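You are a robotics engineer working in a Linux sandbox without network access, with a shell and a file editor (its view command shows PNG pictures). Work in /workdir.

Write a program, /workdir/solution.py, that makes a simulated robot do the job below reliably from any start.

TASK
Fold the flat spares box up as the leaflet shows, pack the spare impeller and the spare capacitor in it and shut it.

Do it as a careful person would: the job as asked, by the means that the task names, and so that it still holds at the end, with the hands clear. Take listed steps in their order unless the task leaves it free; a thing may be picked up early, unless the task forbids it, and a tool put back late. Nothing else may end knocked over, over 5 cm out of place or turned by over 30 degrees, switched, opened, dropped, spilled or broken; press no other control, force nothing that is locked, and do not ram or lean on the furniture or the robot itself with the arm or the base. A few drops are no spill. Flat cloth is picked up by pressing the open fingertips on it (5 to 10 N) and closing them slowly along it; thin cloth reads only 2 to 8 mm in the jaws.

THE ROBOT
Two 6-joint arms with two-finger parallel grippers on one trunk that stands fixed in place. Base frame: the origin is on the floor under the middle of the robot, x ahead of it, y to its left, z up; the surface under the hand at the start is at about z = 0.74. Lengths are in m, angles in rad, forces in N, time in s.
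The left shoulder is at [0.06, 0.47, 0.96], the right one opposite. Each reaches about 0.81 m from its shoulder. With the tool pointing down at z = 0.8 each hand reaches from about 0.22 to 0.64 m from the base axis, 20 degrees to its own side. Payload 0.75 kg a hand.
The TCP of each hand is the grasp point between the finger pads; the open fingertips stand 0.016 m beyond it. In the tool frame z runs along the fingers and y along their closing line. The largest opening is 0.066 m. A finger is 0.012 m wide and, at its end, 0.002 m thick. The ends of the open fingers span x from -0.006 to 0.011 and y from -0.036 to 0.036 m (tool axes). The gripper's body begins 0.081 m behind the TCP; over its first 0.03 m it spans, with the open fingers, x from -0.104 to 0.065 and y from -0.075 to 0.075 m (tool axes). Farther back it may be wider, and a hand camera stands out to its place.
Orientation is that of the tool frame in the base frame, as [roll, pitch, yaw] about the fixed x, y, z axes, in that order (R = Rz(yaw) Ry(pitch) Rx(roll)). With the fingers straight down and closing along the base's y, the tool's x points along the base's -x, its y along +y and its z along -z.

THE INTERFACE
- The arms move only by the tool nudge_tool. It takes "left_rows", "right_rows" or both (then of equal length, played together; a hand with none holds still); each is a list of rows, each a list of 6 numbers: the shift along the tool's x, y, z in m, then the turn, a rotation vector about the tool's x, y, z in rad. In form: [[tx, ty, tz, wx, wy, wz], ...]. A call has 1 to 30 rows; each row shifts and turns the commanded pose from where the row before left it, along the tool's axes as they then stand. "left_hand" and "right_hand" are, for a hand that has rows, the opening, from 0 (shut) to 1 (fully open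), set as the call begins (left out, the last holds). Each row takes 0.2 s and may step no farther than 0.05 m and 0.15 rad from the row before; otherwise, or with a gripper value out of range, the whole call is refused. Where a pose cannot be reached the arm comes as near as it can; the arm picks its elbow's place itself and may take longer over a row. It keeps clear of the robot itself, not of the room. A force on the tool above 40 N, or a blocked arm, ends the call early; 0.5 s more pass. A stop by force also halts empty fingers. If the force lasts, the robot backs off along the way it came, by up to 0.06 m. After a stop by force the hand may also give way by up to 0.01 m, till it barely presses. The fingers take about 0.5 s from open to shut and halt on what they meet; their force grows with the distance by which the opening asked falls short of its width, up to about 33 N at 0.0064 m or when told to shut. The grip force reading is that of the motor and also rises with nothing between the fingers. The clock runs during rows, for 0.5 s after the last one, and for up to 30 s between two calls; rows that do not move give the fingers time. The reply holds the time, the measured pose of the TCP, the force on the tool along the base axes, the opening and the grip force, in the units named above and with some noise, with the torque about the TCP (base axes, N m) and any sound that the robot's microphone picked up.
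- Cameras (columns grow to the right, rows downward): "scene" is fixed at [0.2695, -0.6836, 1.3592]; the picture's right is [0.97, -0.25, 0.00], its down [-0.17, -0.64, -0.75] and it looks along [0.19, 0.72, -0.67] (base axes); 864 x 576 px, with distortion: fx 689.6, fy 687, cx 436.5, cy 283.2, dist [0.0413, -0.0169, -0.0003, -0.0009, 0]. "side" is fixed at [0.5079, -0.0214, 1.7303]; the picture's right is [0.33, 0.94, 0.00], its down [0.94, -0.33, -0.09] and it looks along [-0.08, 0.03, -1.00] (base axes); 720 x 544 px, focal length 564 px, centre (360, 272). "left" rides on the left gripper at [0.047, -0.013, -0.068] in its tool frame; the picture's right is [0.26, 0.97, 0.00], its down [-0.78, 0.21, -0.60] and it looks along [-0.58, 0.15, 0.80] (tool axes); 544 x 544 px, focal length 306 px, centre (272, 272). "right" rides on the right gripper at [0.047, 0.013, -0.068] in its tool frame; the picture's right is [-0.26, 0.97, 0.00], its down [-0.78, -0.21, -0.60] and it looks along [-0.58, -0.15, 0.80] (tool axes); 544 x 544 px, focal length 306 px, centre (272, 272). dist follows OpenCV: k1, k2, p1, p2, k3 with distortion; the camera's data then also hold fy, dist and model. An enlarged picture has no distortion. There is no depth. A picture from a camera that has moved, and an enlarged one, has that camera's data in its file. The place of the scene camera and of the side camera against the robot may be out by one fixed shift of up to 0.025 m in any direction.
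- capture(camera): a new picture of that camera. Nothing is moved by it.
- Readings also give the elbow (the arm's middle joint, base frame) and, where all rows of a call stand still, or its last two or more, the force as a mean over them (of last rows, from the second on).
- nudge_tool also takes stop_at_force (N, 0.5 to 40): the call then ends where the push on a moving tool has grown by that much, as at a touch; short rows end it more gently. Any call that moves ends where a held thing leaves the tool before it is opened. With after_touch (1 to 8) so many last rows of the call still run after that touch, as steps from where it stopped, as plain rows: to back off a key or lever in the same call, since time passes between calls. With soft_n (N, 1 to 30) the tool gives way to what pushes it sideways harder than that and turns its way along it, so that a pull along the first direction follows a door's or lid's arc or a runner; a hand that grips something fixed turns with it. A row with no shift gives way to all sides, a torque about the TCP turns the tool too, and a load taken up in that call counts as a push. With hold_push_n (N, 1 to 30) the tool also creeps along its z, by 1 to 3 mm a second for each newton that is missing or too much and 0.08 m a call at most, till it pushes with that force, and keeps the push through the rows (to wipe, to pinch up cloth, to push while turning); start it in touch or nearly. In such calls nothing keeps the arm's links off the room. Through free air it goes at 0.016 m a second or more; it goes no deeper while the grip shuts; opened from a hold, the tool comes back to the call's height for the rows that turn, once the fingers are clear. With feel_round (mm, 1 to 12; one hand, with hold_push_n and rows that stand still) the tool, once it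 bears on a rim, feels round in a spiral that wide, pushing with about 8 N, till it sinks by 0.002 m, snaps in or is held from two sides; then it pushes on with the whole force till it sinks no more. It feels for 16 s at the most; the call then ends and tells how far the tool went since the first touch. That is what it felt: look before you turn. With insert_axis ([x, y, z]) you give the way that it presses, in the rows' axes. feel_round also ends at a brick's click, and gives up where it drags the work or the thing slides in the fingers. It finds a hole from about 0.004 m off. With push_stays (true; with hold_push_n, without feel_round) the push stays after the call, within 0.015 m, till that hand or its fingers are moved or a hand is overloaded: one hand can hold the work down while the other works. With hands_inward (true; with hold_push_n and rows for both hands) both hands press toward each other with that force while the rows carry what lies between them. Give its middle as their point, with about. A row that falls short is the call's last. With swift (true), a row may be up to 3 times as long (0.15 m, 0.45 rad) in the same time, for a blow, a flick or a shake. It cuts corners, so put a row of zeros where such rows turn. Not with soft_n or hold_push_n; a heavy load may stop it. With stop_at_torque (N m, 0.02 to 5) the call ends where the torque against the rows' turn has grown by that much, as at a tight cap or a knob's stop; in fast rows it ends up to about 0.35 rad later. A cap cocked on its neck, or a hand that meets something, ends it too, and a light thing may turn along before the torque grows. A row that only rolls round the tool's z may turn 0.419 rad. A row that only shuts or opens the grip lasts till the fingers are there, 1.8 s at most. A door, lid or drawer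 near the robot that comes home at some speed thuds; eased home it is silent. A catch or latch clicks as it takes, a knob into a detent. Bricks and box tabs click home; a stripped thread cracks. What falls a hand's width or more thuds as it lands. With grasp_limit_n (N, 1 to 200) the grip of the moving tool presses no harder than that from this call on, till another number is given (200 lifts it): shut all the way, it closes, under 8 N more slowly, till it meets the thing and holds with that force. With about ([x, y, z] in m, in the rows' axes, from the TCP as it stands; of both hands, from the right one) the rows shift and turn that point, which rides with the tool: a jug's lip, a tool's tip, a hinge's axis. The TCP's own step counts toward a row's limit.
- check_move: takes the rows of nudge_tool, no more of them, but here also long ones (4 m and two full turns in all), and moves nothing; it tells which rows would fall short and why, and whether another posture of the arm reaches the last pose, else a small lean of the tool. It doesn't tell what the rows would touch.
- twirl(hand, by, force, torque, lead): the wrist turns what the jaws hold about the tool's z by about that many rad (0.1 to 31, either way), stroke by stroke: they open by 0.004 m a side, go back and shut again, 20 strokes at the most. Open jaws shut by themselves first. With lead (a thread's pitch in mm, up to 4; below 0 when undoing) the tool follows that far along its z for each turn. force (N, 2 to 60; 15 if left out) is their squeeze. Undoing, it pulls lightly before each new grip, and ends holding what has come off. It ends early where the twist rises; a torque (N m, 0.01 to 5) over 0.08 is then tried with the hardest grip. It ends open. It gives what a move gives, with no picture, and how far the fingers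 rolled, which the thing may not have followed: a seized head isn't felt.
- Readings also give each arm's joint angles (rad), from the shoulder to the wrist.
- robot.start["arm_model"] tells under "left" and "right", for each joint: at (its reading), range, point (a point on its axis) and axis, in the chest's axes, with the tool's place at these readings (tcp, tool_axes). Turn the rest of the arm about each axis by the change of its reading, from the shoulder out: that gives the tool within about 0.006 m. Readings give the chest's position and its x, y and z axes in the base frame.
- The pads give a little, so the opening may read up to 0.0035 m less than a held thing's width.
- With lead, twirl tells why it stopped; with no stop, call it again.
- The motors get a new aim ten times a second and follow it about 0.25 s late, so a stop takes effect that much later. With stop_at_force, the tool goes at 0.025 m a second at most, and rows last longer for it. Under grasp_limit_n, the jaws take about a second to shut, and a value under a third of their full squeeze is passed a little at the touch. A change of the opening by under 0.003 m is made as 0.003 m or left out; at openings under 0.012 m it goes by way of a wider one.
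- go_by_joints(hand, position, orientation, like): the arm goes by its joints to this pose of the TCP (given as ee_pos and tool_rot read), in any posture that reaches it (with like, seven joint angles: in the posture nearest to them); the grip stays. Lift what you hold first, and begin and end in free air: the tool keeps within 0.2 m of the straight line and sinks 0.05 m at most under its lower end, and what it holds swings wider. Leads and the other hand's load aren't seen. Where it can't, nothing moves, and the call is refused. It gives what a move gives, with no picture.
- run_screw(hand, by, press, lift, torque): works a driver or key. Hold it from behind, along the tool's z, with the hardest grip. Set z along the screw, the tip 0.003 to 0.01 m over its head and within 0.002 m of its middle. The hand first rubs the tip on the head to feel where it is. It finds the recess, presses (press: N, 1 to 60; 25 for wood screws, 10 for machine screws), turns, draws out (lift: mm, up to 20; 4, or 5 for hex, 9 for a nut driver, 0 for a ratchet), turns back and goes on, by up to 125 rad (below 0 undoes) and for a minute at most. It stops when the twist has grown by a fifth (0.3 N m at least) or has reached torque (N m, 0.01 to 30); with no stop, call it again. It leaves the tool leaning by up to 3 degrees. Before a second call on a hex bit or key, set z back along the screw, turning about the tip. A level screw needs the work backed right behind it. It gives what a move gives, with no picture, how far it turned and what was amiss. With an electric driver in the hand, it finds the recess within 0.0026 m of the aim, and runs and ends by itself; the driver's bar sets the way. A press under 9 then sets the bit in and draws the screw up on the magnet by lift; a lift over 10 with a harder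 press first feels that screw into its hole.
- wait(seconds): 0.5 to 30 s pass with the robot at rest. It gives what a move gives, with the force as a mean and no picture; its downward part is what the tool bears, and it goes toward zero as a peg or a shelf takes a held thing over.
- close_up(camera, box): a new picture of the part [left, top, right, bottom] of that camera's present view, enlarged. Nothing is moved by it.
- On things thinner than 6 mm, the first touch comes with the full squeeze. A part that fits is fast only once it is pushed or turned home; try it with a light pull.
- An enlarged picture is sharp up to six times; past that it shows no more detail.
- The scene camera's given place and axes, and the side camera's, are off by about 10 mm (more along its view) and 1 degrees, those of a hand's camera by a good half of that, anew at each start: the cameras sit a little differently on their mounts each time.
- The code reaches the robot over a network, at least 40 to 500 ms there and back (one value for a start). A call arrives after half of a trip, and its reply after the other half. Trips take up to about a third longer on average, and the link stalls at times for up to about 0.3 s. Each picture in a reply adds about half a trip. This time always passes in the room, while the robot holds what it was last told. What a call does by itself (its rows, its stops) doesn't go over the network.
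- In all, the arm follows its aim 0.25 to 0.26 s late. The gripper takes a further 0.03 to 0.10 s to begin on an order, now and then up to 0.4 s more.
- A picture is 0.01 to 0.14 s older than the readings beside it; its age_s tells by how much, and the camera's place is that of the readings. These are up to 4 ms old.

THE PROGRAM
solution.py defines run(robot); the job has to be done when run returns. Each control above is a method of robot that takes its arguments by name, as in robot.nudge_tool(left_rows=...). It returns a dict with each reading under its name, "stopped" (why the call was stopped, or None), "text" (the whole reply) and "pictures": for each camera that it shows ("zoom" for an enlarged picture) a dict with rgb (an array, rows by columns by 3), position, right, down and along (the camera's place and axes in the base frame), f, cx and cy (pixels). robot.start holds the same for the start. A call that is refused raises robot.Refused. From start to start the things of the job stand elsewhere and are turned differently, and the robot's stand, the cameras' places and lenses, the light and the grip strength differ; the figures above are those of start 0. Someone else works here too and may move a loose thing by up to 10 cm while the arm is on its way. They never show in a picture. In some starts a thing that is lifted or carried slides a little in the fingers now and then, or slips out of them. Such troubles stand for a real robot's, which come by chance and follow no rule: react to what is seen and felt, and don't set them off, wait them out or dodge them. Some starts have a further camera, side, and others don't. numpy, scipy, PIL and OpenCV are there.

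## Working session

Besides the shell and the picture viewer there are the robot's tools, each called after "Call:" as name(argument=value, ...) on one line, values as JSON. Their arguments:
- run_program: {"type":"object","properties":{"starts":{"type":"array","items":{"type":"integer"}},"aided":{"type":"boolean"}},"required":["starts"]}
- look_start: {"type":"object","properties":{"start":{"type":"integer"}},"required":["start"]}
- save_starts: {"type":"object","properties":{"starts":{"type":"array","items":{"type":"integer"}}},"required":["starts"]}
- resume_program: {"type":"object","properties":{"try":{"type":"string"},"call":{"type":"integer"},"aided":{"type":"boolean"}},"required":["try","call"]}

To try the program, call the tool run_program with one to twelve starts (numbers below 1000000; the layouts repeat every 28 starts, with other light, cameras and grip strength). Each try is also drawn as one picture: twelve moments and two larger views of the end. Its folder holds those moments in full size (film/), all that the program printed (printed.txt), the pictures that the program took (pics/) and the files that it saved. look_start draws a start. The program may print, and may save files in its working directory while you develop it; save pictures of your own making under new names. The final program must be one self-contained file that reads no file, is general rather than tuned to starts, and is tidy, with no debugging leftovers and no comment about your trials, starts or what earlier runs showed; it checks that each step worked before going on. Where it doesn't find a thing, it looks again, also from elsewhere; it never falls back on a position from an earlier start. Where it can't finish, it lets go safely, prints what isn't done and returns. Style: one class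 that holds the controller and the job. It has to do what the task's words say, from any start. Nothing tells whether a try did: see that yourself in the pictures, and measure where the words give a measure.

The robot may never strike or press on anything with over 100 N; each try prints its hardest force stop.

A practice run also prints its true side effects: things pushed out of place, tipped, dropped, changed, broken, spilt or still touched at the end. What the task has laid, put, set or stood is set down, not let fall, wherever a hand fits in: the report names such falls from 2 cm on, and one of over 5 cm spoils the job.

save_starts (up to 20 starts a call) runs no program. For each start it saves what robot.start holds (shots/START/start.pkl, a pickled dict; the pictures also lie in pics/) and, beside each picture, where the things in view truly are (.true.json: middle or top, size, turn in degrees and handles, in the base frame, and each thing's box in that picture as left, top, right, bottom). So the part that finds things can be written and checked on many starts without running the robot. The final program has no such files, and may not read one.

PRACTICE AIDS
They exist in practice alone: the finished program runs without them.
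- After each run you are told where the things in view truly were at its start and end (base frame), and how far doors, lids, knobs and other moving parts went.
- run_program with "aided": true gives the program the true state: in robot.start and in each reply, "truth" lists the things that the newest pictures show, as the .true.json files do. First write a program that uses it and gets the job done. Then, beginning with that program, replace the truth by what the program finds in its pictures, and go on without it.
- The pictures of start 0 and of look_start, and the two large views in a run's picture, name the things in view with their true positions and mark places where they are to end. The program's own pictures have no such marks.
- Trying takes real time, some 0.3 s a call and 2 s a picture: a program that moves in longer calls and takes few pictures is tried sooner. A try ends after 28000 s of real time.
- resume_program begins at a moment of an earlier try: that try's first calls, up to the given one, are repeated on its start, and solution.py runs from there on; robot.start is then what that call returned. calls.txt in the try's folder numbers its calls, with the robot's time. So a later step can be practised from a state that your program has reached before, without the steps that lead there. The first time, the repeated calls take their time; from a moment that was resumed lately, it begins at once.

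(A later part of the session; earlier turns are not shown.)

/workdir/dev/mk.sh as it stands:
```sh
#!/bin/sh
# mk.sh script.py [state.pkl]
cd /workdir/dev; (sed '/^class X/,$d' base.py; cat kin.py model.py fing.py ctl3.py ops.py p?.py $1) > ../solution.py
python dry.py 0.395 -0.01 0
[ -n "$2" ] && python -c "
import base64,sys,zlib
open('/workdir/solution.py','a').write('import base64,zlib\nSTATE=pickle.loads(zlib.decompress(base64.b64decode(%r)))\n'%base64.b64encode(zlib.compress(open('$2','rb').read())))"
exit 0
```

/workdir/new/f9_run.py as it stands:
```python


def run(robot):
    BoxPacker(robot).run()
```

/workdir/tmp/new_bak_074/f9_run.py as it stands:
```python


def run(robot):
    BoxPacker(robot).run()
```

```bash
cd /workdir/new; ls -la; wc -l f*.py; cat mk.sh; cat f[0-8]_*.py f9_run.py > ../solution.py; python -c "import ast;ast.parse(open('/workdir/solution.py').read())"; ls /workdir/runs | tail -20
```

```text
total 184
drwxr-xr-x 2 agent agent  4096 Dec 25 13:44 .
drwxr-xr-x 9 agent agent  4096 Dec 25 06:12 ..
-rw-r--r-- 1 agent agent  2150 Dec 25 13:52 dry.py
-rw-r--r-- 1 agent agent  1901 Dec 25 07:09 dv0.py
-rw-r--r-- 1 agent agent  7879 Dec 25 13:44 dv1.py
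-rw-r--r-- 1 agent agent 13115 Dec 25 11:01 f0_geometry.py
-rw-r--r-- 1 agent agent 10058 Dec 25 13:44 f1_motion.py
-rw-r--r-- 1 agent agent 19716 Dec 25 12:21 f2_sight.py
-rw-r--r-- 1 agent agent  2766 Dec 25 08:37 f3_hands.py
-rw-r--r-- 1 agent agent 15102 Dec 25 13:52 f4_tray.py
-rw-r--r-- 1 agent agent 11985 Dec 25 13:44 f5_lid.py
-rw-r--r-- 1 agent agent 13724 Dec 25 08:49 f6_spares.py
-rw-r--r-- 1 agent agent  1484 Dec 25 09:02 f7_job.py
-rw-r--r-- 1 agent agent    45 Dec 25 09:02 f9_run.py
-rwxr-xr-x 1 agent agent   372 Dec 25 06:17 mk.sh
-rw-r--r-- 1 agent agent   278 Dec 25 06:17 x1.py
-rw-r--r-- 1 agent agent   485 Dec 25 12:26 x10.py
-rw-r--r-- 1 agent agent   535 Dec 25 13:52 x11.py
-rw-r--r-- 1 agent agent   224 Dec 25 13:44 x12.py
-rw-r--r-- 1 agent agent   137 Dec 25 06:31 x2.py
-rw-r--r-- 1 agent agent  1334 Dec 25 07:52 x3.py
-rw-r--r-- 1 agent agent   345 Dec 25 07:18 x4.py
-rw-r--r-- 1 agent agent   776 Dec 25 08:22 x5.py
-rw-r--r-- 1 agent agent  1054 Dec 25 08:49 x6.py
-rw-r--r-- 1 agent agent   696 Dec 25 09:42 x7.py
-rw-r--r-- 1 agent agent   552 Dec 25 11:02 x8.py
-rw-r--r-- 1 agent agent   178 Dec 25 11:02 x9.py
-rw-r--r-- 1 agent agent    32 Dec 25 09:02 xall.py
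  263 f0_geometry.py
  182 f1_motion.py
  325 f2_sight.py
   54 f3_hands.py
  280 f4_tray.py
  233 f5_lid.py
  241 f6_spares.py
   28 f7_job.py
    4 f9_run.py
 1610 total
#!/bin/sh
# mk.sh script.py [state.pkl]
cd /workdir/new; cat f[0-8]_*.py dv0.py dv1.py $1 > ../solution.py
[ -n "$2" ] && python -c "
import base64,sys,zlib
open('/workdir/solution.py','a').write('import base64,zlib\nSTATE=pickle.loads(zlib.decompress(base64.b64decode(%r)))\n'%base64.b64encode(zlib.compress(open('$2','rb').read())))"
python dry.py 2>&1 | tail -${N:-14}
075_start5
075_start7
075_start8
076_start15
076_start16
076_start17
076_start19
077_start10
077_start13
077_start15
077_start18
077_start2
077_start3
077_start6
077_start8
078_start18
079_start18
080_start15
081_start18
082_start18
```

```bash
cd /workdir/new; cat f0_geometry.py f1_motion.py
```

```text
"""Fold the flat spares box, pack the impeller and the capacitor in it and shut it.

Lengths are in mm, forces in N, joint angles in rad and all other angles in degrees.
The job is laid out in the box frame: its origin lies under the middle of the bottom,
y points to the lid, z up and x away from the robot.
"""
import re
from collections import namedtuple
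from contextlib import suppress
from itertools import product

import cv2
import numpy as np
from scipy.spatial.transform import Rotation

HANDS = ('left', 'right')
X, Y, Z = np.eye(3)
MIRROR = np.diag([1., -1., 1.])
TABLE = 740.

# The right arm; the left one is its mirror image.
SHOULDER = np.array([60., -470., 960.])
UPPER_ARM, CRANK, FOREARM, HAND = np.hypot(300, 60), np.arctan2(60, 300), 300., 200.
JOINT_STIFFNESS = np.array([200e3, 285e3, 400e3, 70e3, 300e3, 19e3])
JOINT_RANGE = np.array([[-1.5, -1., .66, -2.9, .3, -2.8], [1.5, 1.19, 2.45, 2.9, 2.1, 2.8]])
OPEN = 66.

# A fingertip in the tool frame: its end, its two corners along x and its thickness.
TIP_Z, TIP_X, TIP_THICKNESS = 16., (-1.5, 8.3), 2.3

# The rig's errors, and their spread: each arm's joint offsets, each camera's turn and shift.
RIG = {'left': slice(0, 12), 'right': slice(12, 24), 'scene': slice(24, 30), 'side': slice(30, 36)}
RIG_SPREAD = np.r_[np.tile(np.repeat([.02, .04, .005, .8], 3), 2), np.tile(np.repeat([.02, 15.], 3), 2)]

# Poses of the right hand, mirrored for the left, that show the rig's errors: place, heading, tilts about x and y.
SURVEY = (340, -140, 250, 90, 0, 15)
CALIBRATION = ((400, 20, 130, 330, 40, 20), (340, 0, 100, 60, -20, -30), (380, -180, 160, 90, 30, 30),
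               (360, -180, 130, 180, -30, -20), (320, -180, 160, 120, 40, -10), (420, -40, 100, 210, 30, 20),
               (420, -120, 130, 270, 20, -20), (380, -20, 100, 300, -20, -30))
ASIDE = (330, -340, 230, 90, 0, 0)

# The blank. A panel is (parent, point on its crease, direction away from the crease, outline).
CARD = 2.9
SIDE_X, SIDE_EDGE, EAR_Y, EAR_EDGE, WING_X = 96.5, 144., 73.3, 142.3, 92.1
FRONT_Y, TOP_Y, INNER_Y, INNER_EDGE = -76.7, -123.7, -130.4, -175.6
BACK_Y, LID_Y, FLAP_Y, FLAP_EDGE = 76.5, 123.4, 266.5, 305.
CENTRE_PANELS = {
    'base': (None, None, None, [(SIDE_X, FRONT_Y), (SIDE_X, BACK_Y)]),
    'front': ('base', (0, FRONT_Y), (0, -1), [(98, TOP_Y), (98, FRONT_Y)]),
    'top': ('front', (0, TOP_Y), (0, -1), [(94, INNER_Y), (94, TOP_Y)]),
    'inner': ('top', (0, INNER_Y), (0, -1), [(91.2, INNER_EDGE), (94, INNER_Y)]),
    'back': ('base', (0, BACK_Y), (0, 1), [(96.7, BACK_Y), (96.7, LID_Y)]),
    'lid': ('back', (0, LID_Y), (0, 1), [(92.8, LID_Y), (92.8, FLAP_Y)]),
    'flap': ('lid', (0, FLAP_Y), (0, 1), [(87.4, FLAP_Y), (76, FLAP_EDGE)])}
PAIRED_PANELS = {
    'side': ('base', (SIDE_X, 0), (1, 0), [(SIDE_X, -EAR_Y), (SIDE_EDGE, -EAR_Y), (SIDE_EDGE, EAR_Y), (SIDE_X, EAR_Y)]),
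    'front ear': ('side', (0, -EAR_Y), (0, -1),
                  [(100.4, -133), (132.2, -133), (142.2, -113), (142.2, -EAR_Y), (100.4, -EAR_Y)]),
    'back ear': ('side', (0, EAR_Y), (0, 1),
                 [(100.4, EAR_Y), (142.2, EAR_Y), (142.2, 108.4), (132, 127.6), (100.4, 127.6)]),
    'wing': ('lid', (WING_X, 0), (1, 0),
             [(92.8, 128.6), (99.3, 130.3), (110.5, 140.1), (121.8, 154.9), (131.4, 172), (131.4, 243.7), (92.8, 259.5)]),
    'tab': ('inner', None, None, [(38, -178.5), (69.5, -178.5), (70.6, INNER_EDGE), (37, INNER_EDGE)])}
NEAR, FAR = -1, 1
# The middle and the top of the double front wall, and the width of the lid's wings.
WALL_Y, WALL_TOP, WING = -73.4, 50., 39.3
# The crease angles to which the front wall and the lid spring back when they have not caught.
FRONT_SPRUNG = {'front': 52., 'top': 54., 'inner': 63.}
LID_SPRUNG = {'back': 51., 'lid': 48., 'flap': 58.}
# The opening of the jaws that straddle the crease between the lid and its flap.
STRADDLE = 44.

# A spare: the heights between which it fills its footprint, the limits of that area, its radius, the height
# of the fingertips that grip it, the least and the most that the jaws then read, and its place along the box's x.
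Spare = namedtuple('Spare', 'heights areas radius depth widths slot')
SPARES = {'impeller': Spare((10., 14.), (3200, 7600), 52., 15., (30, 41), 25.),
          'capacitor': Spare((1., 17.), (380, 1500), 24., 6., (16, 44), 57.)}
# The part of the bench that is searched for them, and the places to look down from, on the right and mirrored.
BENCH = np.array([[200, -680], [840, 680]])
LOOKOUTS = ((520, -330), (400, -450), (380, -60), (620, -220), (560, -520), (320, -260))

# Card against the bench, as a step in the logarithm of red over blue.
CARD_STEP = 0.36


def unit(vector):
    return np.asarray(vector, float) / np.linalg.norm(vector)


def spin(vector):
    """The rotation matrix of a rotation vector."""
    return Rotation.from_rotvec(vector).as_matrix()


def unspin(rotation):
    return Rotation.from_matrix(rotation).as_rotvec()


def turn(axis, degrees):
    return spin(np.asarray(axis, float) * np.radians(degrees))


def about_y(angle):
    return np.array([[np.cos(angle), 0, np.sin(angle)], [0, 1, 0], [-np.sin(angle), 0, np.cos(angle)]])


def about_z(angle):
    return np.array([[np.cos(angle), -np.sin(angle), 0], [np.sin(angle), np.cos(angle), 0], [0, 0, 1]])


def down(heading, lean=0.):
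    """The tool pointing down, its closing line at this heading, its tips leaning toward its own x."""
    closing = about_z(np.radians(heading)) @ X
    return np.column_stack([np.cross(closing, -Z), closing, -Z]) @ about_y(np.radians(lean))


def forward(hand, q):
    """Place and rotation of the tool at these joint angles."""
    forearm = about_z(q[0]) @ about_y(q[1] + q[2])
    rotation = forearm @ about_z(q[3]) @ about_y(q[4]) @ about_z(q[5])
    place = (SHOULDER + about_z(q[0]) @ about_y(q[1] + CRANK) @ Z * UPPER_ARM
             + forearm @ Z * FOREARM + rotation @ Z * HAND)
    return (MIRROR @ place, MIRROR @ rotation @ MIRROR) if hand == 'left' else (place, rotation)


def inverse(hand, place, rotation, near=None):
    """Joint angles for a tool pose: with the wrist bent down, or else nearest to the given ones."""
    if hand == 'left':
        place, rotation = MIRROR @ place, MIRROR @ rotation @ MIRROR
    wrist = place - rotation @ Z * HAND - SHOULDER
    reach = np.linalg.norm(wrist)
    if reach >= UPPER_ARM + FOREARM:
        raise RuntimeError(f'the {hand} hand cannot reach far enough')
    pan, slope = np.arctan2(wrist[1], wrist[0]), np.arctan2(np.hypot(*wrist[:2]), wrist[2])
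    upper = slope - np.arccos((UPPER_ARM ** 2 + reach ** 2 - FOREARM ** 2) / (2 * UPPER_ARM * reach))
    lower = slope + np.arccos((FOREARM ** 2 + reach ** 2 - UPPER_ARM ** 2) / (2 * FOREARM * reach))
    rest = (about_z(pan) @ about_y(lower)).T @ rotation
    both = [np.array([pan, upper - CRANK, lower - upper + CRANK, np.arctan2(s * rest[1, 2], s * rest[0, 2]),
                      s * np.arccos(np.clip(rest[2, 2], -1, 1)), np.arctan2(s * rest[2, 1], -s * rest[2, 0])])
            for s in (1, -1)]
    if near is None:
        return both[0]
    return min((q + 2 * np.pi * np.round((near - q) / (2 * np.pi)) for q in both), key=lambda q: np.abs(q - near).sum())


def list_panels():
    """All panels, parents first; those that come in pairs are named (kind, NEAR or FAR)."""
    panels = {name: (*crease, np.array(half + [(-x, y) for x, y in half[::-1]], float))
              for name, (*crease, half) in CENTRE_PANELS.items()}
    for side in (NEAR, FAR):
        for kind, (parent, point, away, outline) in PAIRED_PANELS.items():
            flip = np.array([side, 1.])
            panels[kind, side] = ((parent, side) if parent in PAIRED_PANELS else parent,
                                  point and flip * point, away and flip * away, flip * outline)
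    return panels


PANELS = list_panels()


def fold(angles):
    """For each panel the rotation and shift that take it from the flat blank to these crease angles."""
    placed = {}
    for name, (parent, point, away, _) in PANELS.items():
        rotation, shift = placed[parent] if parent else (np.eye(3), np.zeros(3))
        if angles.get(name):
            pivot, bend = np.r_[point, CARD / 2], turn([away[1], -away[0], 0], angles[name])
            rotation, shift = rotation @ bend, shift + rotation @ (pivot - bend @ pivot)
        placed[name] = rotation, shift
    return placed


def sample_edges():
    """Points every 5 mm along the panels' edges, in pairs for the two faces: panel, place, direction."""
    rows = []
    for index, (*_, outline) in enumerate(PANELS.values()):
        for a, b in zip(outline, np.roll(outline, -1, 0)):
            count = int(np.linalg.norm(b - a) / 5)
            rows += [(index, *(a + (b - a) * (k + .5) / count), z, *unit(b - a), 0)
                     for k in range(count) for z in (0, CARD)]
    rows = np.array(rows)
    return rows[:, 0].astype(int), rows[:, 1:4], rows[:, 4:]


EDGE_PANEL, EDGE_POINT, EDGE_DIRECTION = sample_edges()


def edges(angles):
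    """The edge samples and their directions at these crease angles."""
    rotations, shifts = (np.array(part)[EDGE_PANEL] for part in zip(*fold(angles).values()))
    return np.einsum('nij,nj->ni', rotations, EDGE_POINT) + shifts, np.einsum('nij,nj->ni', rotations, EDGE_DIRECTION)


def slabs(angles):
    """The corners of each panel at these crease angles."""
    return [np.array([(x, y, z) for z in (0, CARD) for x, y in PANELS[name][3]]) @ rotation.T + shift
            for name, (rotation, shift) in fold(angles).items()]


def finger_edges(gap):
    """Points on the outlines of the fingers in the tool frame, their directions and points further in."""
    points, directions = [], []
    for side in (1, -1):
        inner, outer = side * gap / 2, side * (gap / 2 + TIP_THICKNESS)
        for start, direction, steps in (((TIP_X[0], inner), (-.347, side * .093, -1), np.linspace(2, 35, 12)),
                                        ((TIP_X[1], outer), (.208, side * .416, -1), np.linspace(2, 35, 12)),
                                        ((TIP_X[1], inner), (-1, 0, 0), np.linspace(1.2, 8.6, 10))):
            points += [np.r_[start, TIP_Z] + step * np.array(direction) for step in steps]
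            directions += [unit(direction)] * len(steps)
    points = np.array(points)
    inside = np.c_[0 * points[:, 0], np.sign(points[:, 1]) * (gap / 2 + 1.75 + (TIP_Z - points[:, 2]) / 4), points[:, 2] - 3]
    return points, np.array(directions), inside


def project(picture, points):
    """Pixels of points that are given in the frame of the picture's camera."""
    depth = np.maximum(points[..., 2], 1.)
    a, b = points[..., 0] / depth, points[..., 1] / depth
    if picture.get('dist') is not None:
        k1, k2, p1, p2, k3 = picture['dist']
        r = np.minimum(a * a + b * b, 1.5)
        gain = 1 + k1 * r + k2 * r ** 2 + k3 * r ** 3
        a, b = a * gain + 2 * p1 * a * b + p2 * (r + 2 * a * a), b * gain + p1 * (r + 2 * b * b) + 2 * p2 * a * b
    return np.stack([picture['cx'] - .5 + picture['f'] * a, picture['cy'] - .5 + picture.get('fy', picture['f']) * b], -1)


def across(picture, points, directions):
    """Unit normals, in the picture, of edges through these points."""
    along = project(picture, points + .1 * directions) - project(picture, points)
    return np.c_[-along[:, 1], along[:, 0]] / (np.linalg.norm(along, axis=1, keepdims=True) + 1e-12)


def sample(image, pixels):
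    """Values of a one-channel image between its pixels; 0 outside it."""
    flat = pixels.reshape(-1, 2).astype('f4')
    grid = np.vstack([flat, np.zeros((-len(flat) % 1024 + 1024, 2), 'f4')]).reshape(-1, 1024, 2)
    return cv2.remap(image, grid, None, cv2.INTER_LINEAR).ravel()[:len(flat)].reshape(pixels.shape[:-1])


def falling_edges(image, pixels, normals, width):
    """Where the image falls most steeply along each normal, within so many pixels, and by how much."""
    steps = np.arange(-width - 1, width + 1.1, .5)
    values = sample(image, pixels[:, None] + steps[:, None] * normals[:, None])
    fall, steps = values[:, :-4] - values[:, 4:], steps[2:-2]
    best = np.argmax(fall * np.exp(-.3 * (steps / width) ** 2), 1)
    peak = fall[np.arange(len(best)), best]
    weight = np.clip(fall - .6 * peak[:, None], 0, None) * (np.abs(steps - steps[best, None]) < 2)
    return pixels + normals * ((weight * steps).sum(1) / (weight.sum(1) + 1e-9))[:, None], peak


def silhouette(picture, bodies):
    """A mask of convex bodies whose corners are given in the camera's frame."""
    mask, nearest = np.zeros(picture['rgb'].shape[:2], 'u1'), 15.
    for corners in bodies:
        ahead, behind = corners[corners[:, 2] >= nearest], corners[corners[:, 2] < nearest]
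        if len(ahead):
            part = (ahead[:, None, 2:] - nearest) / (ahead[:, None, 2:] - behind[:, 2:])
            cut = (ahead[:, None] + (behind - ahead[:, None]) * part).reshape(-1, 3)
            pixels = np.clip(project(picture, np.vstack([ahead, cut])), -1e5, 1e5)
            cv2.fillConvexPoly(mask, cv2.convexHull(np.round(pixels * 16).astype('i4')), 1, shift=4)
    return mask.astype('f4')


class BoxPacker:
    """Calibrates the arms on the blank, tracks the box in the cameras and does the job."""

    def __init__(self, robot):
        self.robot, self.reply = robot, robot.start
        self.cameras = [name for name in RIG if name in HANDS or name in robot.start['pictures']]
        self.rig, self.rig_weight = np.zeros(36), np.diag(RIG_SPREAD ** -2)
        # The box frame is left-handed when the lid lies on the right, so that one plan serves both ways.
        self.origin, self.axes, self.angles, self.table = np.array([420., -60., TABLE]), np.eye(3), {}, TABLE
        self.front, self.rear, self.handed = 'right', 'left', np.eye(3)
        self.tip = {hand: self.fingertip() for hand in HANDS}
        self.joints, self.command, self.trailing, self.force = {}, {}, {}, {}
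        self.asked, self.last_seen, self.sounds = {hand: OPEN for hand in HANDS}, {}, ''

    # ------------------------------------------------------------------ moving

    def call(self, control, **arguments):
        reply = getattr(self.robot, control)(**arguments)
        if 'left_ee_pos' in reply:
            self.reply = reply
            self.sounds += ' '.join(re.findall(r'heard:(.*)', reply['text']))
        return reply

    def gap(self, hand):
        return self.reply[hand + '_finger_gap'] * 1000

    def push(self, hand):
        """The force on the tool, in the box frame."""
        return self.axes.T @ self.reply[hand + '_force']

    def reading(self, hand):
        """The pose of the tool as the robot reads it."""
        return (np.array(self.reply[hand + '_ee_pos']) * 1000,
                Rotation.from_euler('xyz', self.reply[hand + '_tool_rot']).as_matrix())

    def read_joints(self, hand):
        return inverse(hand, *self.reading(hand), np.delete(self.reply[hand + '_joint angles'], 2))

    @staticmethod
    def fingertip(y=0., x=sum(TIP_X) / 2):
        """A point at the end of the fingers, in the tool frame."""
        return np.array([x, y, TIP_Z])

    def pose(self, hand, q):
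        """The true place of the hand's working tip and the rotation of its tool, in the box frame."""
        place, rotation = forward(hand, q + self.rig[RIG[hand]][:6])
        rotation = self.axes.T @ rotation @ self.handed
        return self.axes.T @ (place - self.origin) + rotation @ self.tip[hand], rotation

    def aim(self, hand):
        return self.pose(hand, self.joints[hand])

    def place(self, hand):
        """Where the working tip has got to."""
        return self.pose(hand, self.read_joints(hand))[0]

    def solve(self, hand, place, rotation, near=None):
        """The joint readings at which the working tip truly has this pose."""
        offsets = self.rig[RIG[hand]][:6]
        return inverse(hand, self.origin + self.axes @ (place - rotation @ self.tip[hand]),
                       self.axes @ rotation @ self.handed, None if near is None else near + offsets) - offsets

    def reaches(self, hand, place, rotation):
        """Whether the arm gets to this pose with its joints well inside their ranges."""
        try:
            q = self.solve(hand, place, rotation)
        except RuntimeError:
            return False
        return (JOINT_RANGE[0] < q).all() and (q < JOINT_RANGE[1]).all()

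    def from_bench(self, place, rotation):
        """A pose in the robot's base frame, in the box frame."""
        return self.axes.T @ (place - self.origin), self.axes.T @ rotation @ self.handed

    def restart(self, hand):
        """Set the robot's command to where the arm stands, backing off first if that is too near the robot's body."""
        for _ in range(4):
            q = self.read_joints(hand)
            place, rotation = forward(hand, q)
            try:
                self.call('go_by_joints', hand=hand, position=(place / 1000).tolist(), like=np.insert(q, 2, 0).tolist(),
                          orientation=Rotation.from_matrix(rotation).as_euler('xyz').tolist())
            except self.robot.Refused:
                self.call('nudge_tool', **{hand + '_rows': [[*(rotation.T @ (.008, 0, .012)), 0, 0, 0]]})
                continue
            self.joints[hand], self.command[hand] = q, (place, rotation)
            self.trailing[hand], self.force[hand] = np.zeros(6), np.zeros(3)
            return
        raise RuntimeError(f'the {hand} arm is stuck')

    def lead(self, hand, q, force):
        """The pose to command so that the soft arm comes to q and pushes with this force."""
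        self.trailing[hand] = np.clip(self.trailing[hand] + (q - self.joints[hand]) / .002, -1, 1)
        self.joints[hand], self.force[hand] = q, force
        place, rotation = forward('right', q)
        outward = about_z(q[0]) @ X
        wrist = (place - rotation @ Z * HAND - SHOULDER) @ outward / 1000
        overhang = rotation @ Z @ outward * HAND / 1000
        sag = np.array([0, 55 * wrist + 20 * overhang - 2.5, 5.3, -1.5, 1, 0]) / 1000
        friction = np.array([3, 4.5 + 35 * wrist, 9.3, 2.5, 6.2, 3.2]) / 1000
        levers = (np.array([forward(hand, q + step)[0] for step in np.eye(6) * 1e-5]) - forward(hand, q)[0]) / 1e-5
        return forward(hand, q + self.trailing[hand] * friction - sag + levers @ self.axes @ force / JOINT_STIFFNESS)

    def rows_along(self, paths):
        """The rows that take the hands along their paths, and for each row the step that it belongs to."""
        rows, owners = {hand: [] for hand in paths}, []
        for index, steps in enumerate(zip(*paths.values())):
            shifts = {}
            for hand, (q, force) in zip(paths, steps):
                (place, rotation), goal = self.command[hand], self.lead(hand, q, force)
                shifts[hand] = rotation.T @ (goal[0] - place) / 1000, unspin(rotation.T @ goal[1])
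                self.command[hand] = goal
            parts = 1 + int(max(max(np.linalg.norm(v) / .049, np.linalg.norm(w) / .148) for v, w in shifts.values()))
            owners += [index] * parts
            for hand, (v, w) in shifts.items():
                rows[hand] += [(np.r_[spin(w * k / parts).T @ v, w] / parts).tolist() for k in range(parts)]
        return rows, owners

    def follow(self, paths, gaps, **options):
        """Run equally long paths of (joint angles, force). Returns whether they ran to their end.

        Card that slides out from between open fingers stops the robot as a lost load would; the paths then go on.
        """
        rows, owners = self.rows_along(paths)
        self.asked.update(gaps)
        openings = {hand + '_hand': gap / OPEN for hand, gap in gaps.items()}
        for first in range(0, len(owners), 30):
            reply = self.call('nudge_tool', **{hand + '_rows': r[first:first + 30] for hand, r in rows.items()}, **openings, **options)
            if reply['stopped'] or 'out of reach' in reply['text']:
                for hand in HANDS:
                    self.restart(hand)
                lost = re.search(r'row (\d+) \((\w+) hand\): the held thing left', reply['stopped'] or '')
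                if not lost or self.asked[lost[2]] == 0:
                    return False
                done = owners[min(first + int(lost[1]), len(owners) - 1)]
                return self.follow({hand: path[done:] for hand, path in paths.items()}, gaps, **options)
        return True

    def move(self, goals, gaps=None, step=25., stay=0, **options):
        """Move working tips in straight lines through their goals, each (place, rotation, force).

        What is None or left out of a goal is kept. The force is what the tip exerts on top of holding its place.
        """
        count = max(map(len, goals.values()))
        now = {hand: (*self.aim(hand), self.force[hand]) for hand in goals}
        near, paths = dict(self.joints), {hand: [] for hand in goals}
        for k in range(count):
            ahead = {hand: [old if new is None else np.asarray(new, float)
                            for old, new in zip(now[hand], (*way[min(k, len(way) - 1)], None, None, None))]
                     for hand, way in goals.items()}
            turns = {hand: unspin(now[hand][1].T @ ahead[hand][1]) for hand in goals}
            parts = 1 + int(max(max(np.linalg.norm(ahead[hand][0] - now[hand][0]) / step,
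                                    np.linalg.norm(turns[hand]) / .14) for hand in goals))
            for hand in goals:
                (place, rotation, force), (end, _, end_force) = now[hand], ahead[hand]
                for part in np.arange(1, parts + 1) / parts:
                    near[hand] = self.solve(hand, place + (end - place) * part, rotation @ spin(turns[hand] * part), near[hand])
                    paths[hand].append((near[hand], force + (end_force - force) * part))
            now = ahead
        return self.follow({hand: path + path[-1:] * stay for hand, path in paths.items()}, gaps or {}, **options)

    def go(self, hand, *goals, gap=None, **options):
        """The same for one hand."""
        return self.move({hand: goals or [()]}, None if gap is None else {hand: gap}, **options)

    def swing(self, goals, gaps=None):
        """Go through free air by the joints, to a (place, rotation) for each hand."""
        self.swing_joints({hand: self.solve(hand, np.asarray(place, float), rotation)
                           for hand, (place, rotation) in goals.items()}, gaps)

    def swing_joints(self, ends, gaps=None):
        parts = 1 + int(max(np.max(np.abs(q - self.joints[hand]) / [.08, .08, .1, .14, .14, .14]) for hand, q in ends.items()))
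        paths = {hand: [(step, np.zeros(3)) for step in np.linspace(self.joints[hand], q, parts + 1)[1:]]
                 for hand, q in ends.items()}
        if not self.follow(paths, gaps or {}):
            raise RuntimeError('an arm was stopped on its way')

    @staticmethod
    def posture(x, y, z, heading, about_x, about_y):
        """Joint angles, the same for either arm, of a pose of the right hand over the bench."""
        return inverse('right', np.array([x, y, TABLE + z]), turn(X, about_x) @ turn(Y, about_y) @ down(heading))
```

```bash
cd /workdir/new; cat f2_sight.py f3_hands.py
```

```text
    # ------------------------------------------------------------------ seeing

    def camera(self, view):
        """The true place and axes (right, down, along) of the camera that took a view."""
        errors, (place, axes) = self.rig[RIG[view['camera']]], view['mount']
        place, axes = place + errors[-3:], spin(errors[-6:-3]) @ axes
        if view['camera'] in HANDS:
            tool, rotation = forward(view['camera'], view['joints'] + errors[:6])
            place, axes = tool + rotation @ place, rotation @ axes
        return place + view['slack'][3:], spin(view['slack'][:3]) @ axes

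    def to_camera(self, view):
        """The rotation and shift from the box frame to the camera's."""
        place, axes = self.camera(view)
        return axes.T @ self.axes, axes.T @ (self.origin - place)

    def as_view(self, camera, picture):
        """A picture with its camera's given mount, on the tool or in the room."""
        u, _, v = np.linalg.svd(np.column_stack([picture['right'], picture['down'], picture['along']]))
        view = dict(picture, camera=camera, slack=np.zeros(6), mount=(np.array(picture['position']) * 1000, u @ v))
        if camera in HANDS:
            place, rotation = self.reading(camera)
            view.update(joints=self.read_joints(camera), mount=(rotation.T @ (view['mount'][0] - place), rotation.T @ u @ v))
        return view

    def view(self, camera, whole=False):
        """A new view; a fixed camera zooms in on the box. What is too dark to judge, as the robot, is masked."""
        if camera in HANDS or whole:
            picture = self.call('capture', camera=camera)['pictures'][camera]
        else:
            first = self.as_view(camera, self.robot.start['pictures'][camera])
            rotation, shift = self.to_camera(first)
            pixels = project(first, np.vstack(slabs(self.angles)) @ rotation.T + shift)
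            margin, size = 40 * first['f'] / shift[2], first['rgb'].shape[1::-1]
            window = np.r_[np.clip(pixels.min(0) - margin, 0, np.subtract(size, 40)), np.clip(pixels.max(0) + margin, 40, size)]
            picture = self.call('close_up', camera=camera, box=window.astype(int).tolist())['pictures']['zoom']
        return self.with_maps(self.as_view(camera, picture))

    def with_maps(self, view):
        rgb = cv2.GaussianBlur(view['rgb'].astype('f4'), (0, 0), .8)
        view['light'], view['warmth'] = rgb.mean(2), np.log((rgb[..., 0] + 8) / (rgb[..., 2] + 8))
        inside = self.box_mask(view) > 0
        inside |= inside.sum() < 500
        card = view['warmth'] > np.percentile(view['warmth'][inside], 85) - CARD_STEP / 2
        lit = card | (view['light'] > .45 * np.percentile(view['light'][card & inside], 60))
        lit = cv2.morphologyEx(lit.astype('f4'), cv2.MORPH_CLOSE, np.ones((13, 13), 'u1'))
        view['usable'] = cv2.erode(lit, np.ones((5, 5), 'u1'), borderValue=0)
        return view

    def box_mask(self, view):
        rotation, shift = self.to_camera(view)
        return silhouette(view, [corners @ rotation.T + shift for corners in slabs(self.angles)])

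    def outline(self, view):
        """The edge samples that should show against the bench: index, pixel, outward normal, pixels per mm."""
        rotation, shift = self.to_camera(view)
        points, directions = edges(self.angles)
        points, directions = points @ rotation.T + shift, directions @ rotation.T
        mask, pixels, normals = self.box_mask(view), project(view, points), across(view, points, directions)
        contrast = sample(mask, pixels - 1.3 * normals) - sample(mask, pixels + 1.3 * normals)
        normals *= np.sign(contrast)[:, None]
        scale = view['f'] / np.maximum(points[:, 2], 25)
        seen = (np.abs(contrast) > .55) & (points[:, 2] > 25) & (sample(1 - mask, pixels + normals * 2) > .5)
        seen &= np.abs((directions * points).sum(1)) < .95 * np.linalg.norm(points, axis=1)
        for distance in (3, 6):
            seen &= sample(mask, pixels + normals * scale[:, None] * distance) < .5
        lower_is_outer = ((pixels[::2] - pixels[1::2]) * (normals[::2] + normals[1::2])).sum(1) > 0
        both = seen[::2] & seen[1::2]
        seen[::2] &= ~both | lower_is_outer
        seen[1::2] &= ~both | ~lower_is_outer
        index = np.flatnonzero(seen)
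        return index, pixels[index], normals[index], scale[index]

    @staticmethod
    def contrast(view, inner, outer):
        """How well pairs of pixels look like card and bench, from -0.3 for no step to 0.7."""
        step = np.clip((sample(view['warmth'], inner) - sample(view['warmth'], outer)) / CARD_STEP, 0, 1)
        return (step - .3) * sample(view['usable'], inner) * sample(view['usable'], outer)

    def search(self, views, reach, sweep, pitch):
        """Slide the box up to reach and turn it up to sweep, to where its outline fits the views best."""
        steps = np.arange(-(reach // pitch), reach // pitch + 1) * pitch
        shifts = np.stack(np.meshgrid(steps, steps, [0.]), -1).reshape(-1, 1, 3)
        yaws = np.linspace(-sweep, sweep, 2 * int(2.6 * sweep / pitch) + 1)
        middle, scores = edges(self.angles)[0].mean(0) * (X + Y), np.zeros((len(yaws), len(shifts)))
        for view in views:
            index, _, normals, _ = (part[::2 if pitch < 6 else 3] for part in self.outline(view))
            rotation, shift = self.to_camera(view)
            points = edges(self.angles)[0][index] - middle
            outward = np.c_[normals, 0 * index] @ rotation * max(.8 * pitch, 2.)
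            places = ((middle + shifts) @ rotation.T + shift).astype('f4')
            for k, yaw in enumerate(yaws):
                inner, outer = (project(view, ((points + side * outward) @ (rotation @ turn(Z, yaw)).T).astype('f4') + places)
                                for side in (-1, 1))
                scores[k] += self.contrast(view, inner, outer).sum(1)
        scores -= (shifts[:, 0] ** 2).sum(1) / reach ** 2 + (yaws[:, None] / sweep) ** 2
        k, j = np.unravel_index(scores.argmax(), scores.shape)
        self.origin = self.origin + self.axes @ (middle + shifts[j, 0] - turn(Z, yaws[k]) @ middle)
        self.axes = self.axes @ turn(Z, yaws[k])

    def search_angle(self, views, name, spread):
        """Set one crease to the angle, near the expected one, at which the outline fits best."""
        expected, scores = self.angles.get(name, 0.), {}
        for change in np.linspace(-2.5 * spread, 2.5 * spread, 2 * int(2.5 * spread / 3) + 1):
            self.angles[name] = expected + change
            scores[expected + change] = -(change / spread) ** 2
            for view in views:
                _, pixels, normals, scale = self.outline(view)
                step = normals * scale[:, None] * 1.5
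                scores[expected + change] += self.contrast(view, pixels - step, pixels + step).sum()
        self.angles[name] = max(scores, key=scores.get)

    def match(self, view, width):
        """The outline's samples that have an edge of card near by: index, that edge's pixel, normal."""
        index, pixels, normals, _ = self.outline(view)
        usable = sample(view['usable'], pixels[:, None] + np.linspace(-width - 1, width + 1, 7)[:, None] * normals[:, None])
        usable = usable.min(1, initial=1) > .5
        targets, fall = falling_edges(view['warmth'], pixels, normals, width)
        found = usable & (fall > .16 * CARD_STEP)
        view['tested'] = usable.sum()
        return index[found], targets[found], normals[found]

    def camera_motions(self, view):
        """How the view's camera turns and shifts with each error of the rig."""
        motions, (place, axes) = np.zeros((36, 6)), self.camera(view)
        for k in range(36)[RIG[view['camera']]]:
            self.rig[k] += 1e-5
            moved, turned = self.camera(view)
            self.rig[k] -= 1e-5
            motions[k] = np.r_[unspin(turned @ axes.T), moved - place] / 1e-5
        return motions

    def fit(self, views, spread, creases=None, slack=(.003, .7), widths=(10, 6, 4, 2.5), learn=False):
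        """Fit the box's pose and the given creases, and with learn the rig too, to the edges in the views.

        spread holds the expected errors of tilt, yaw (rad), place and height; creases those of their angles;
        slack those of each single view. Returns the standard errors of the pose and of the creases.
        """
        creases = creases or {}
        origin, axes, angles, rig = self.origin, self.axes, dict(self.angles), self.rig.copy()
        first_rig = 6 + len(creases)
        first_slack = first_rig + 36
        prior = np.diag(np.r_[np.repeat(spread, [2, 1, 2, 1]), list(creases.values()), np.full(36, 1e-9),
                              np.tile(np.repeat(slack, 3), len(views))] ** -2.)
        if learn:
            prior[first_rig:first_slack, first_rig:first_slack] = self.rig_weight
        change = np.r_[np.zeros(first_slack), np.ravel([view['slack'] for view in views])]
        for width in widths:
            matches = [self.match(view, width) for view in views]
            for _ in range(2):
                weight, pull = prior.copy(), prior @ change
                points = edges(self.angles)[0]
                bends = [(edges({**self.angles, name: self.angles.get(name, 0) + .01})[0] - points) / .01 for name in creases]
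                for k, (view, (index, targets, normals)) in enumerate(zip(views, matches)):
                    place, camera_axes = self.camera(view)
                    levers = points[index] @ self.axes.T
                    rays = levers + self.origin - place
                    misses = [((project(view, (rays + step) @ camera_axes) - targets) * normals).sum(1)
                              for step in (0, .01 * X, .01 * Y, .01 * Z)]
                    miss, slope = misses[0], (np.array(misses[1:]) - misses[0]).T / .01
                    rows = np.zeros((len(index), len(change)))
                    rows[:, :6] = np.c_[np.cross(levers, slope), slope]
                    for j, bend in enumerate(bends):
                        rows[:, 6 + j] = (bend[index] @ self.axes.T * slope).sum(1)
                    by_camera = -np.c_[np.cross(rays, slope), slope]
                    rows[:, first_slack + 6 * k:][:, :6] = by_camera
                    if learn:
                        rows[:, first_rig:first_slack] = by_camera @ self.camera_motions(view).T
                    trust = 1 / (1 + (4 * miss / width) ** 2) / (width / 2) ** 2
                    weight += rows.T @ (rows * trust[:, None])
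                    pull += rows.T @ (trust * miss)
                    view['fitted'] = (np.abs(miss) < 1.5).sum()
                change -= np.linalg.solve(weight, pull)
                self.axes, self.origin = spin(change[:3]) @ axes, origin + change[3:6]
                self.angles.update({name: angles.get(name, 0) + bend for name, bend in zip(creases, change[6:])})
                self.rig = rig + change[first_rig:first_slack]
                for view, own in zip(views, change[first_slack:].reshape(-1, 6)):
                    view['slack'] = own.copy()
        errors = np.linalg.inv(weight)
        if learn:
            self.rig_weight = np.linalg.inv(errors[first_rig:first_slack, first_rig:first_slack])
        return np.sqrt(np.diag(errors))[:first_rig]

    def fit_mount(self, view):
        """The turn and shift of a hand's camera on its mount, from how it sees the open fingers."""
        shade = -np.log(view['light'] + 25)
        points, directions, inside = finger_edges(self.gap(view['camera']))
        place, axes = view['mount']
        normals = across(view, (points - place) @ axes, directions @ axes)
        normals *= np.sign(((project(view, (points - place) @ axes) - project(view, (inside - place) @ axes)) * normals).sum(1))[:, None]

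        def pixels(error):
            return project(view, (points - place - error[3:]) @ spin(error[:3]) @ axes)

        steps = np.arange(-18., 18.1)
        shifts = np.stack(np.meshgrid(steps, steps, steps[::2]), -1).reshape(-1, 1, 3) @ axes.T
        tried, soft = project(view, (points - place - shifts) @ axes), cv2.GaussianBlur(shade, (0, 0), 1.3)
        shown = sample(np.ones_like(shade), tried + 6) * sample(np.ones_like(shade), tried - 6)
        scores = (np.clip(sample(soft, tried - 3 * normals) - sample(soft, tried + 3 * normals), -.2, .5) * shown).sum(1)
        error, prior = np.r_[0, 0, 0, shifts[scores.argmax(), 0]], np.diag(np.repeat([.006, 6.], 3) ** -2.)
        for width in (10, 6, 4, 3):
            targets, fall = falling_edges(shade, pixels(error), normals, width)
            found = (fall > .12) & (sample(np.ones_like(shade), targets + width + 2) * sample(np.ones_like(shade), targets - width - 2) > .9)
            for _ in range(3):
                misses = [((pixels(error + step) - targets) * normals).sum(1)[found] for step in (np.zeros(6), *np.eye(6) * 1e-5)]
                rows, trust = (np.array(misses[1:]) - misses[0]).T / 1e-5, 1 / (1 + (4 * misses[0] / width) ** 2)
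                error = error - np.linalg.solve(rows.T @ (rows * trust[:, None]) + prior, rows.T @ (trust * misses[0]) + prior @ error)
        return error

    def calibrate(self, views, reach):
        """Learn the rig's errors from views of the flat blank, after lining each view up by itself."""
        origin, axes = self.origin, self.axes
        for view in views:
            place, camera_axes = self.camera(view)
            self.search([view], reach, reach / 5, 3.)
            back = axes @ self.axes.T
            view['slack'] = np.r_[unspin(back), origin + back @ (place - self.origin) - place]
            self.origin, self.axes = origin, axes
            self.fit([view], (1e-6,) * 4, slack=(.05, 20.), widths=(14, 10, 7, 5, 3))
        good = [view for view in views if view['fitted'] > max(35, .7 * view['tested'])]
        if any(sum(view['camera'] == hand for view in good) < 3 for hand in HANDS):
            return False
        self.fit(good, (1e-4, .2, 50., 2.), widths=(4, 4, 3, 2.5), learn=True)
        return self.fits(good) and max(np.linalg.norm(view['slack'][3:]) for view in good) < 3

    @staticmethod
    def fits(views):
        return sum(view['fitted'] for view in views) > max(50, .7 * sum(view['tested'] for view in views))

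    def survey(self):
        """Views from all cameras, with the hands high over the bench."""
        self.swing_joints({hand: self.posture(*SURVEY) for hand in HANDS}, {hand: OPEN for hand in HANDS})
        return [self.view(camera, whole=True) for camera in self.cameras]

    def tour(self):
        """Views from the calibration poses of both hands, which also show how their cameras are mounted."""
        views = []
        for hand, other in (HANDS, HANDS[::-1]):
            self.swing_joints({hand: self.posture(*SURVEY), other: self.posture(*ASIDE)})
            for pose in CALIBRATION:
                self.swing_joints({hand: self.posture(*pose)})
                views.append(self.view(hand))
            self.rig[RIG[hand]][6:] = np.median([self.fit_mount(view) for view in views[-5:]], 0)
            self.swing_joints({hand: self.posture(*ASIDE)})
        self.swing_joints({hand: self.posture(*ASIDE) for hand in HANDS})
        return views + [self.view(camera) for camera in self.cameras if camera not in HANDS]

    def calibrate_either_way(self, views):
        """The blank's outline is much the same end for end, so try it as it was found and then turned round."""
        rig, origin, axes = self.rig, self.origin, self.axes
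        for angle in (0, 180):
            self.rig, self.rig_weight, self.origin, self.axes = rig.copy(), np.diag(RIG_SPREAD ** -2), origin, axes
            self.expect((Y - turn(Z, angle) @ Y) * (INNER_EDGE + FLAP_EDGE) / 2, angle)
            for view in views:
                view['slack'] = np.zeros(6)
            self.search(views, 54., 15., 9.)
            if self.calibrate(views, 42.):
                return True
        return False

    def find_blank(self):
        """Find the flat blank, learn the rig's errors on it and see which hand stands at which end."""
        for hand in HANDS:
            self.restart(hand)
        for attempt in range(4):
            self.rig, self.origin, self.axes = np.zeros(36), np.array([420., -60., TABLE]), np.eye(3)
            views = self.survey()
            self.search(views[2 * (attempt % 2):], 220., 180., 12.)
            if self.calibrate_either_way(views[:2] + self.tour()):
                break
        else:
            raise RuntimeError('the flat blank was not found')
        self.table = self.origin[2]
        if self.axes[1, 1] < 0:
            self.axes = self.axes @ np.diag([-1., 1., 1.])
            self.front, self.rear, self.handed = 'left', 'right', MIRROR

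    def track(self, views, creases, reach):
        """Update the box's pose and the named creases from views, or leave all as it was if they do not fit."""
        before = self.origin, self.axes, dict(self.angles)
        if reach > 30:
            self.search(views, reach, 30., 10.)
        self.search(views, 16., 5., 2.5)
        for name, spread in creases.items():
            if spread > 4:
                self.search_angle(views, name, spread)
        errors = self.fit(views, (.005, .03, 5., 1.), {name: min(spread, 5.) for name, spread in creases.items()})
        if not self.fits(views) or errors[2] > .008 or errors[3:5].max() > 1.3:
            self.origin, self.axes, self.angles = before
            return False
        self.origin[2] = self.table
        self.axes = spin(np.cross(self.axes[:, 2], Z)) @ self.axes
        return True

    def track_either(self, views, creases, otherwise, reach):
        """Track the box as it is expected and, if other crease angles are given, as those; keep the better fit."""
        start, fits = (self.origin, self.axes, self.angles), []
        for angles in ({}, otherwise) if otherwise else ({},):
            self.origin, self.axes, self.angles = *start[:2], {**start[2], **angles}
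            for view in views:
                view['slack'] = np.zeros(6)
            if self.track(views, {**creases, **dict.fromkeys(angles, 9.)}, reach):
                fits.append((sum(3 * view['fitted'] - 2 * view['tested'] for view in views), (self.origin, self.axes, self.angles)))
        self.origin, self.axes, self.angles = max(fits, key=lambda fit: fit[0])[1] if fits else start
        return bool(fits)

    def locate(self, creases=None, otherwise=None, retreat=True):
        """Look for the box where it is expected, then farther off, then, if the hands may leave, from above.

        creases names the angles to be measured, each with its expected error; otherwise gives the angles
        at which they stand if the last step failed. Returns whether the box was seen from where the hands were.
        """
        creases = {**{name: 2. for name, angle in self.angles.items() if angle}, **(creases or {})}
        if self.track_either([self.view(camera) for camera in self.cameras], creases, otherwise, 0):
            return True
        if self.track_either([self.view(camera, whole=True) for camera in self.cameras], creases, otherwise, 120.):
            return True
        if not retreat:
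            return False
        self.move({hand: [(self.aim(hand)[0] * (X + Y) + Z * max(130, self.aim(hand)[0][2]),)] for hand in HANDS})
        views = self.survey()
        for reach, doubt in ((0, 1), (120., 1), (120., 4)):
            if self.track_either(views, {name: min(doubt * spread, 30) for name, spread in creases.items()}, otherwise, reach):
                return False
        raise RuntimeError('the box is not where or as it should be')
    # ------------------------------------------------------------------ small skills

    def approach(self, goals, gaps=None, creases=None):
        """Bring hands to poses over the box, and aim again after a fresh look."""
        for _ in range(3):
            self.swing(goals, gaps)
            if self.locate(creases) and all(np.linalg.norm(self.aim(hand)[0] - place) < 15 for hand, (place, _) in goals.items()):
                return
        raise RuntimeError('the box could not be seen from the working pose')

    def park(self, hand):
        self.swing({hand: ((-60, 300, 170), down(0, -10)) if hand == self.rear else ((-60, -230, 170), down(180, -10))})

    def rise(self, hand, height=80., gap=None):
        """Take the force off a hand and lift it straight up."""
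        place = self.aim(hand)[0]
        self.go(hand, (place + 4 * Z, None, (0, 0, 0)), (place + height * Z,), gap=gap)

    def press(self, hand, force):
        """Trim the downward push of a hand that rests on the box."""
        for _ in range(3):
            missing = force - (self.push(hand)[2] - 4)
            if abs(missing) < 3:
                return
            self.go(hand, (None, None, self.force[hand] - Z * np.clip(missing, -8, 9)))

    def hold_down(self, hand, spot, rotation, force, gap=OPEN, height=CARD, look=True):
        """Pin the box to the bench with both open fingertips."""
        self.tip[hand] = self.fingertip(x=TIP_X[int(rotation[2, 0] < 0)])
        (self.approach if look else self.swing)({hand: ((*spot, max(85, height + 45)), rotation)}, {hand: gap})
        self.go(hand, ((*spot, height + 9), rotation))
        self.go(hand, ((*spot, height), rotation, -7 * Z), step=3)
        self.press(hand, force)

    def way_to(self, x, y, yaw=0.):
        """The shift and turn, in the box frame, that bring the box to this place and yaw on the bench."""
        square = self.axes.T @ self.handed @ turn(Z, yaw)
        return (self.axes.T @ (self.handed @ [x, y, self.table] - self.origin),
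                np.degrees(np.arctan2(square[1, 0], square[0, 0])))

    def expect(self, shift, angle):
        """Note that the box has been moved by this much."""
        self.origin, self.axes = self.origin + self.axes @ shift, self.axes @ turn(Z, angle)

    def carry(self, hand, *goal):
        """Slide the box that the hand holds to a place on the bench."""
        (shift, angle), (place, rotation) = self.way_to(*goal), self.aim(hand)
        if self.go(hand, *[(shift * k + turn(Z, angle * k) @ place, turn(Z, angle * k) @ rotation)
                           for k in np.linspace(0, 1, 5 + int(abs(angle) / 8))[1:]], step=12):
            self.expect(shift, angle)

    def holds_card(self, hand):
        return .8 < self.gap(hand) < 4.5
```

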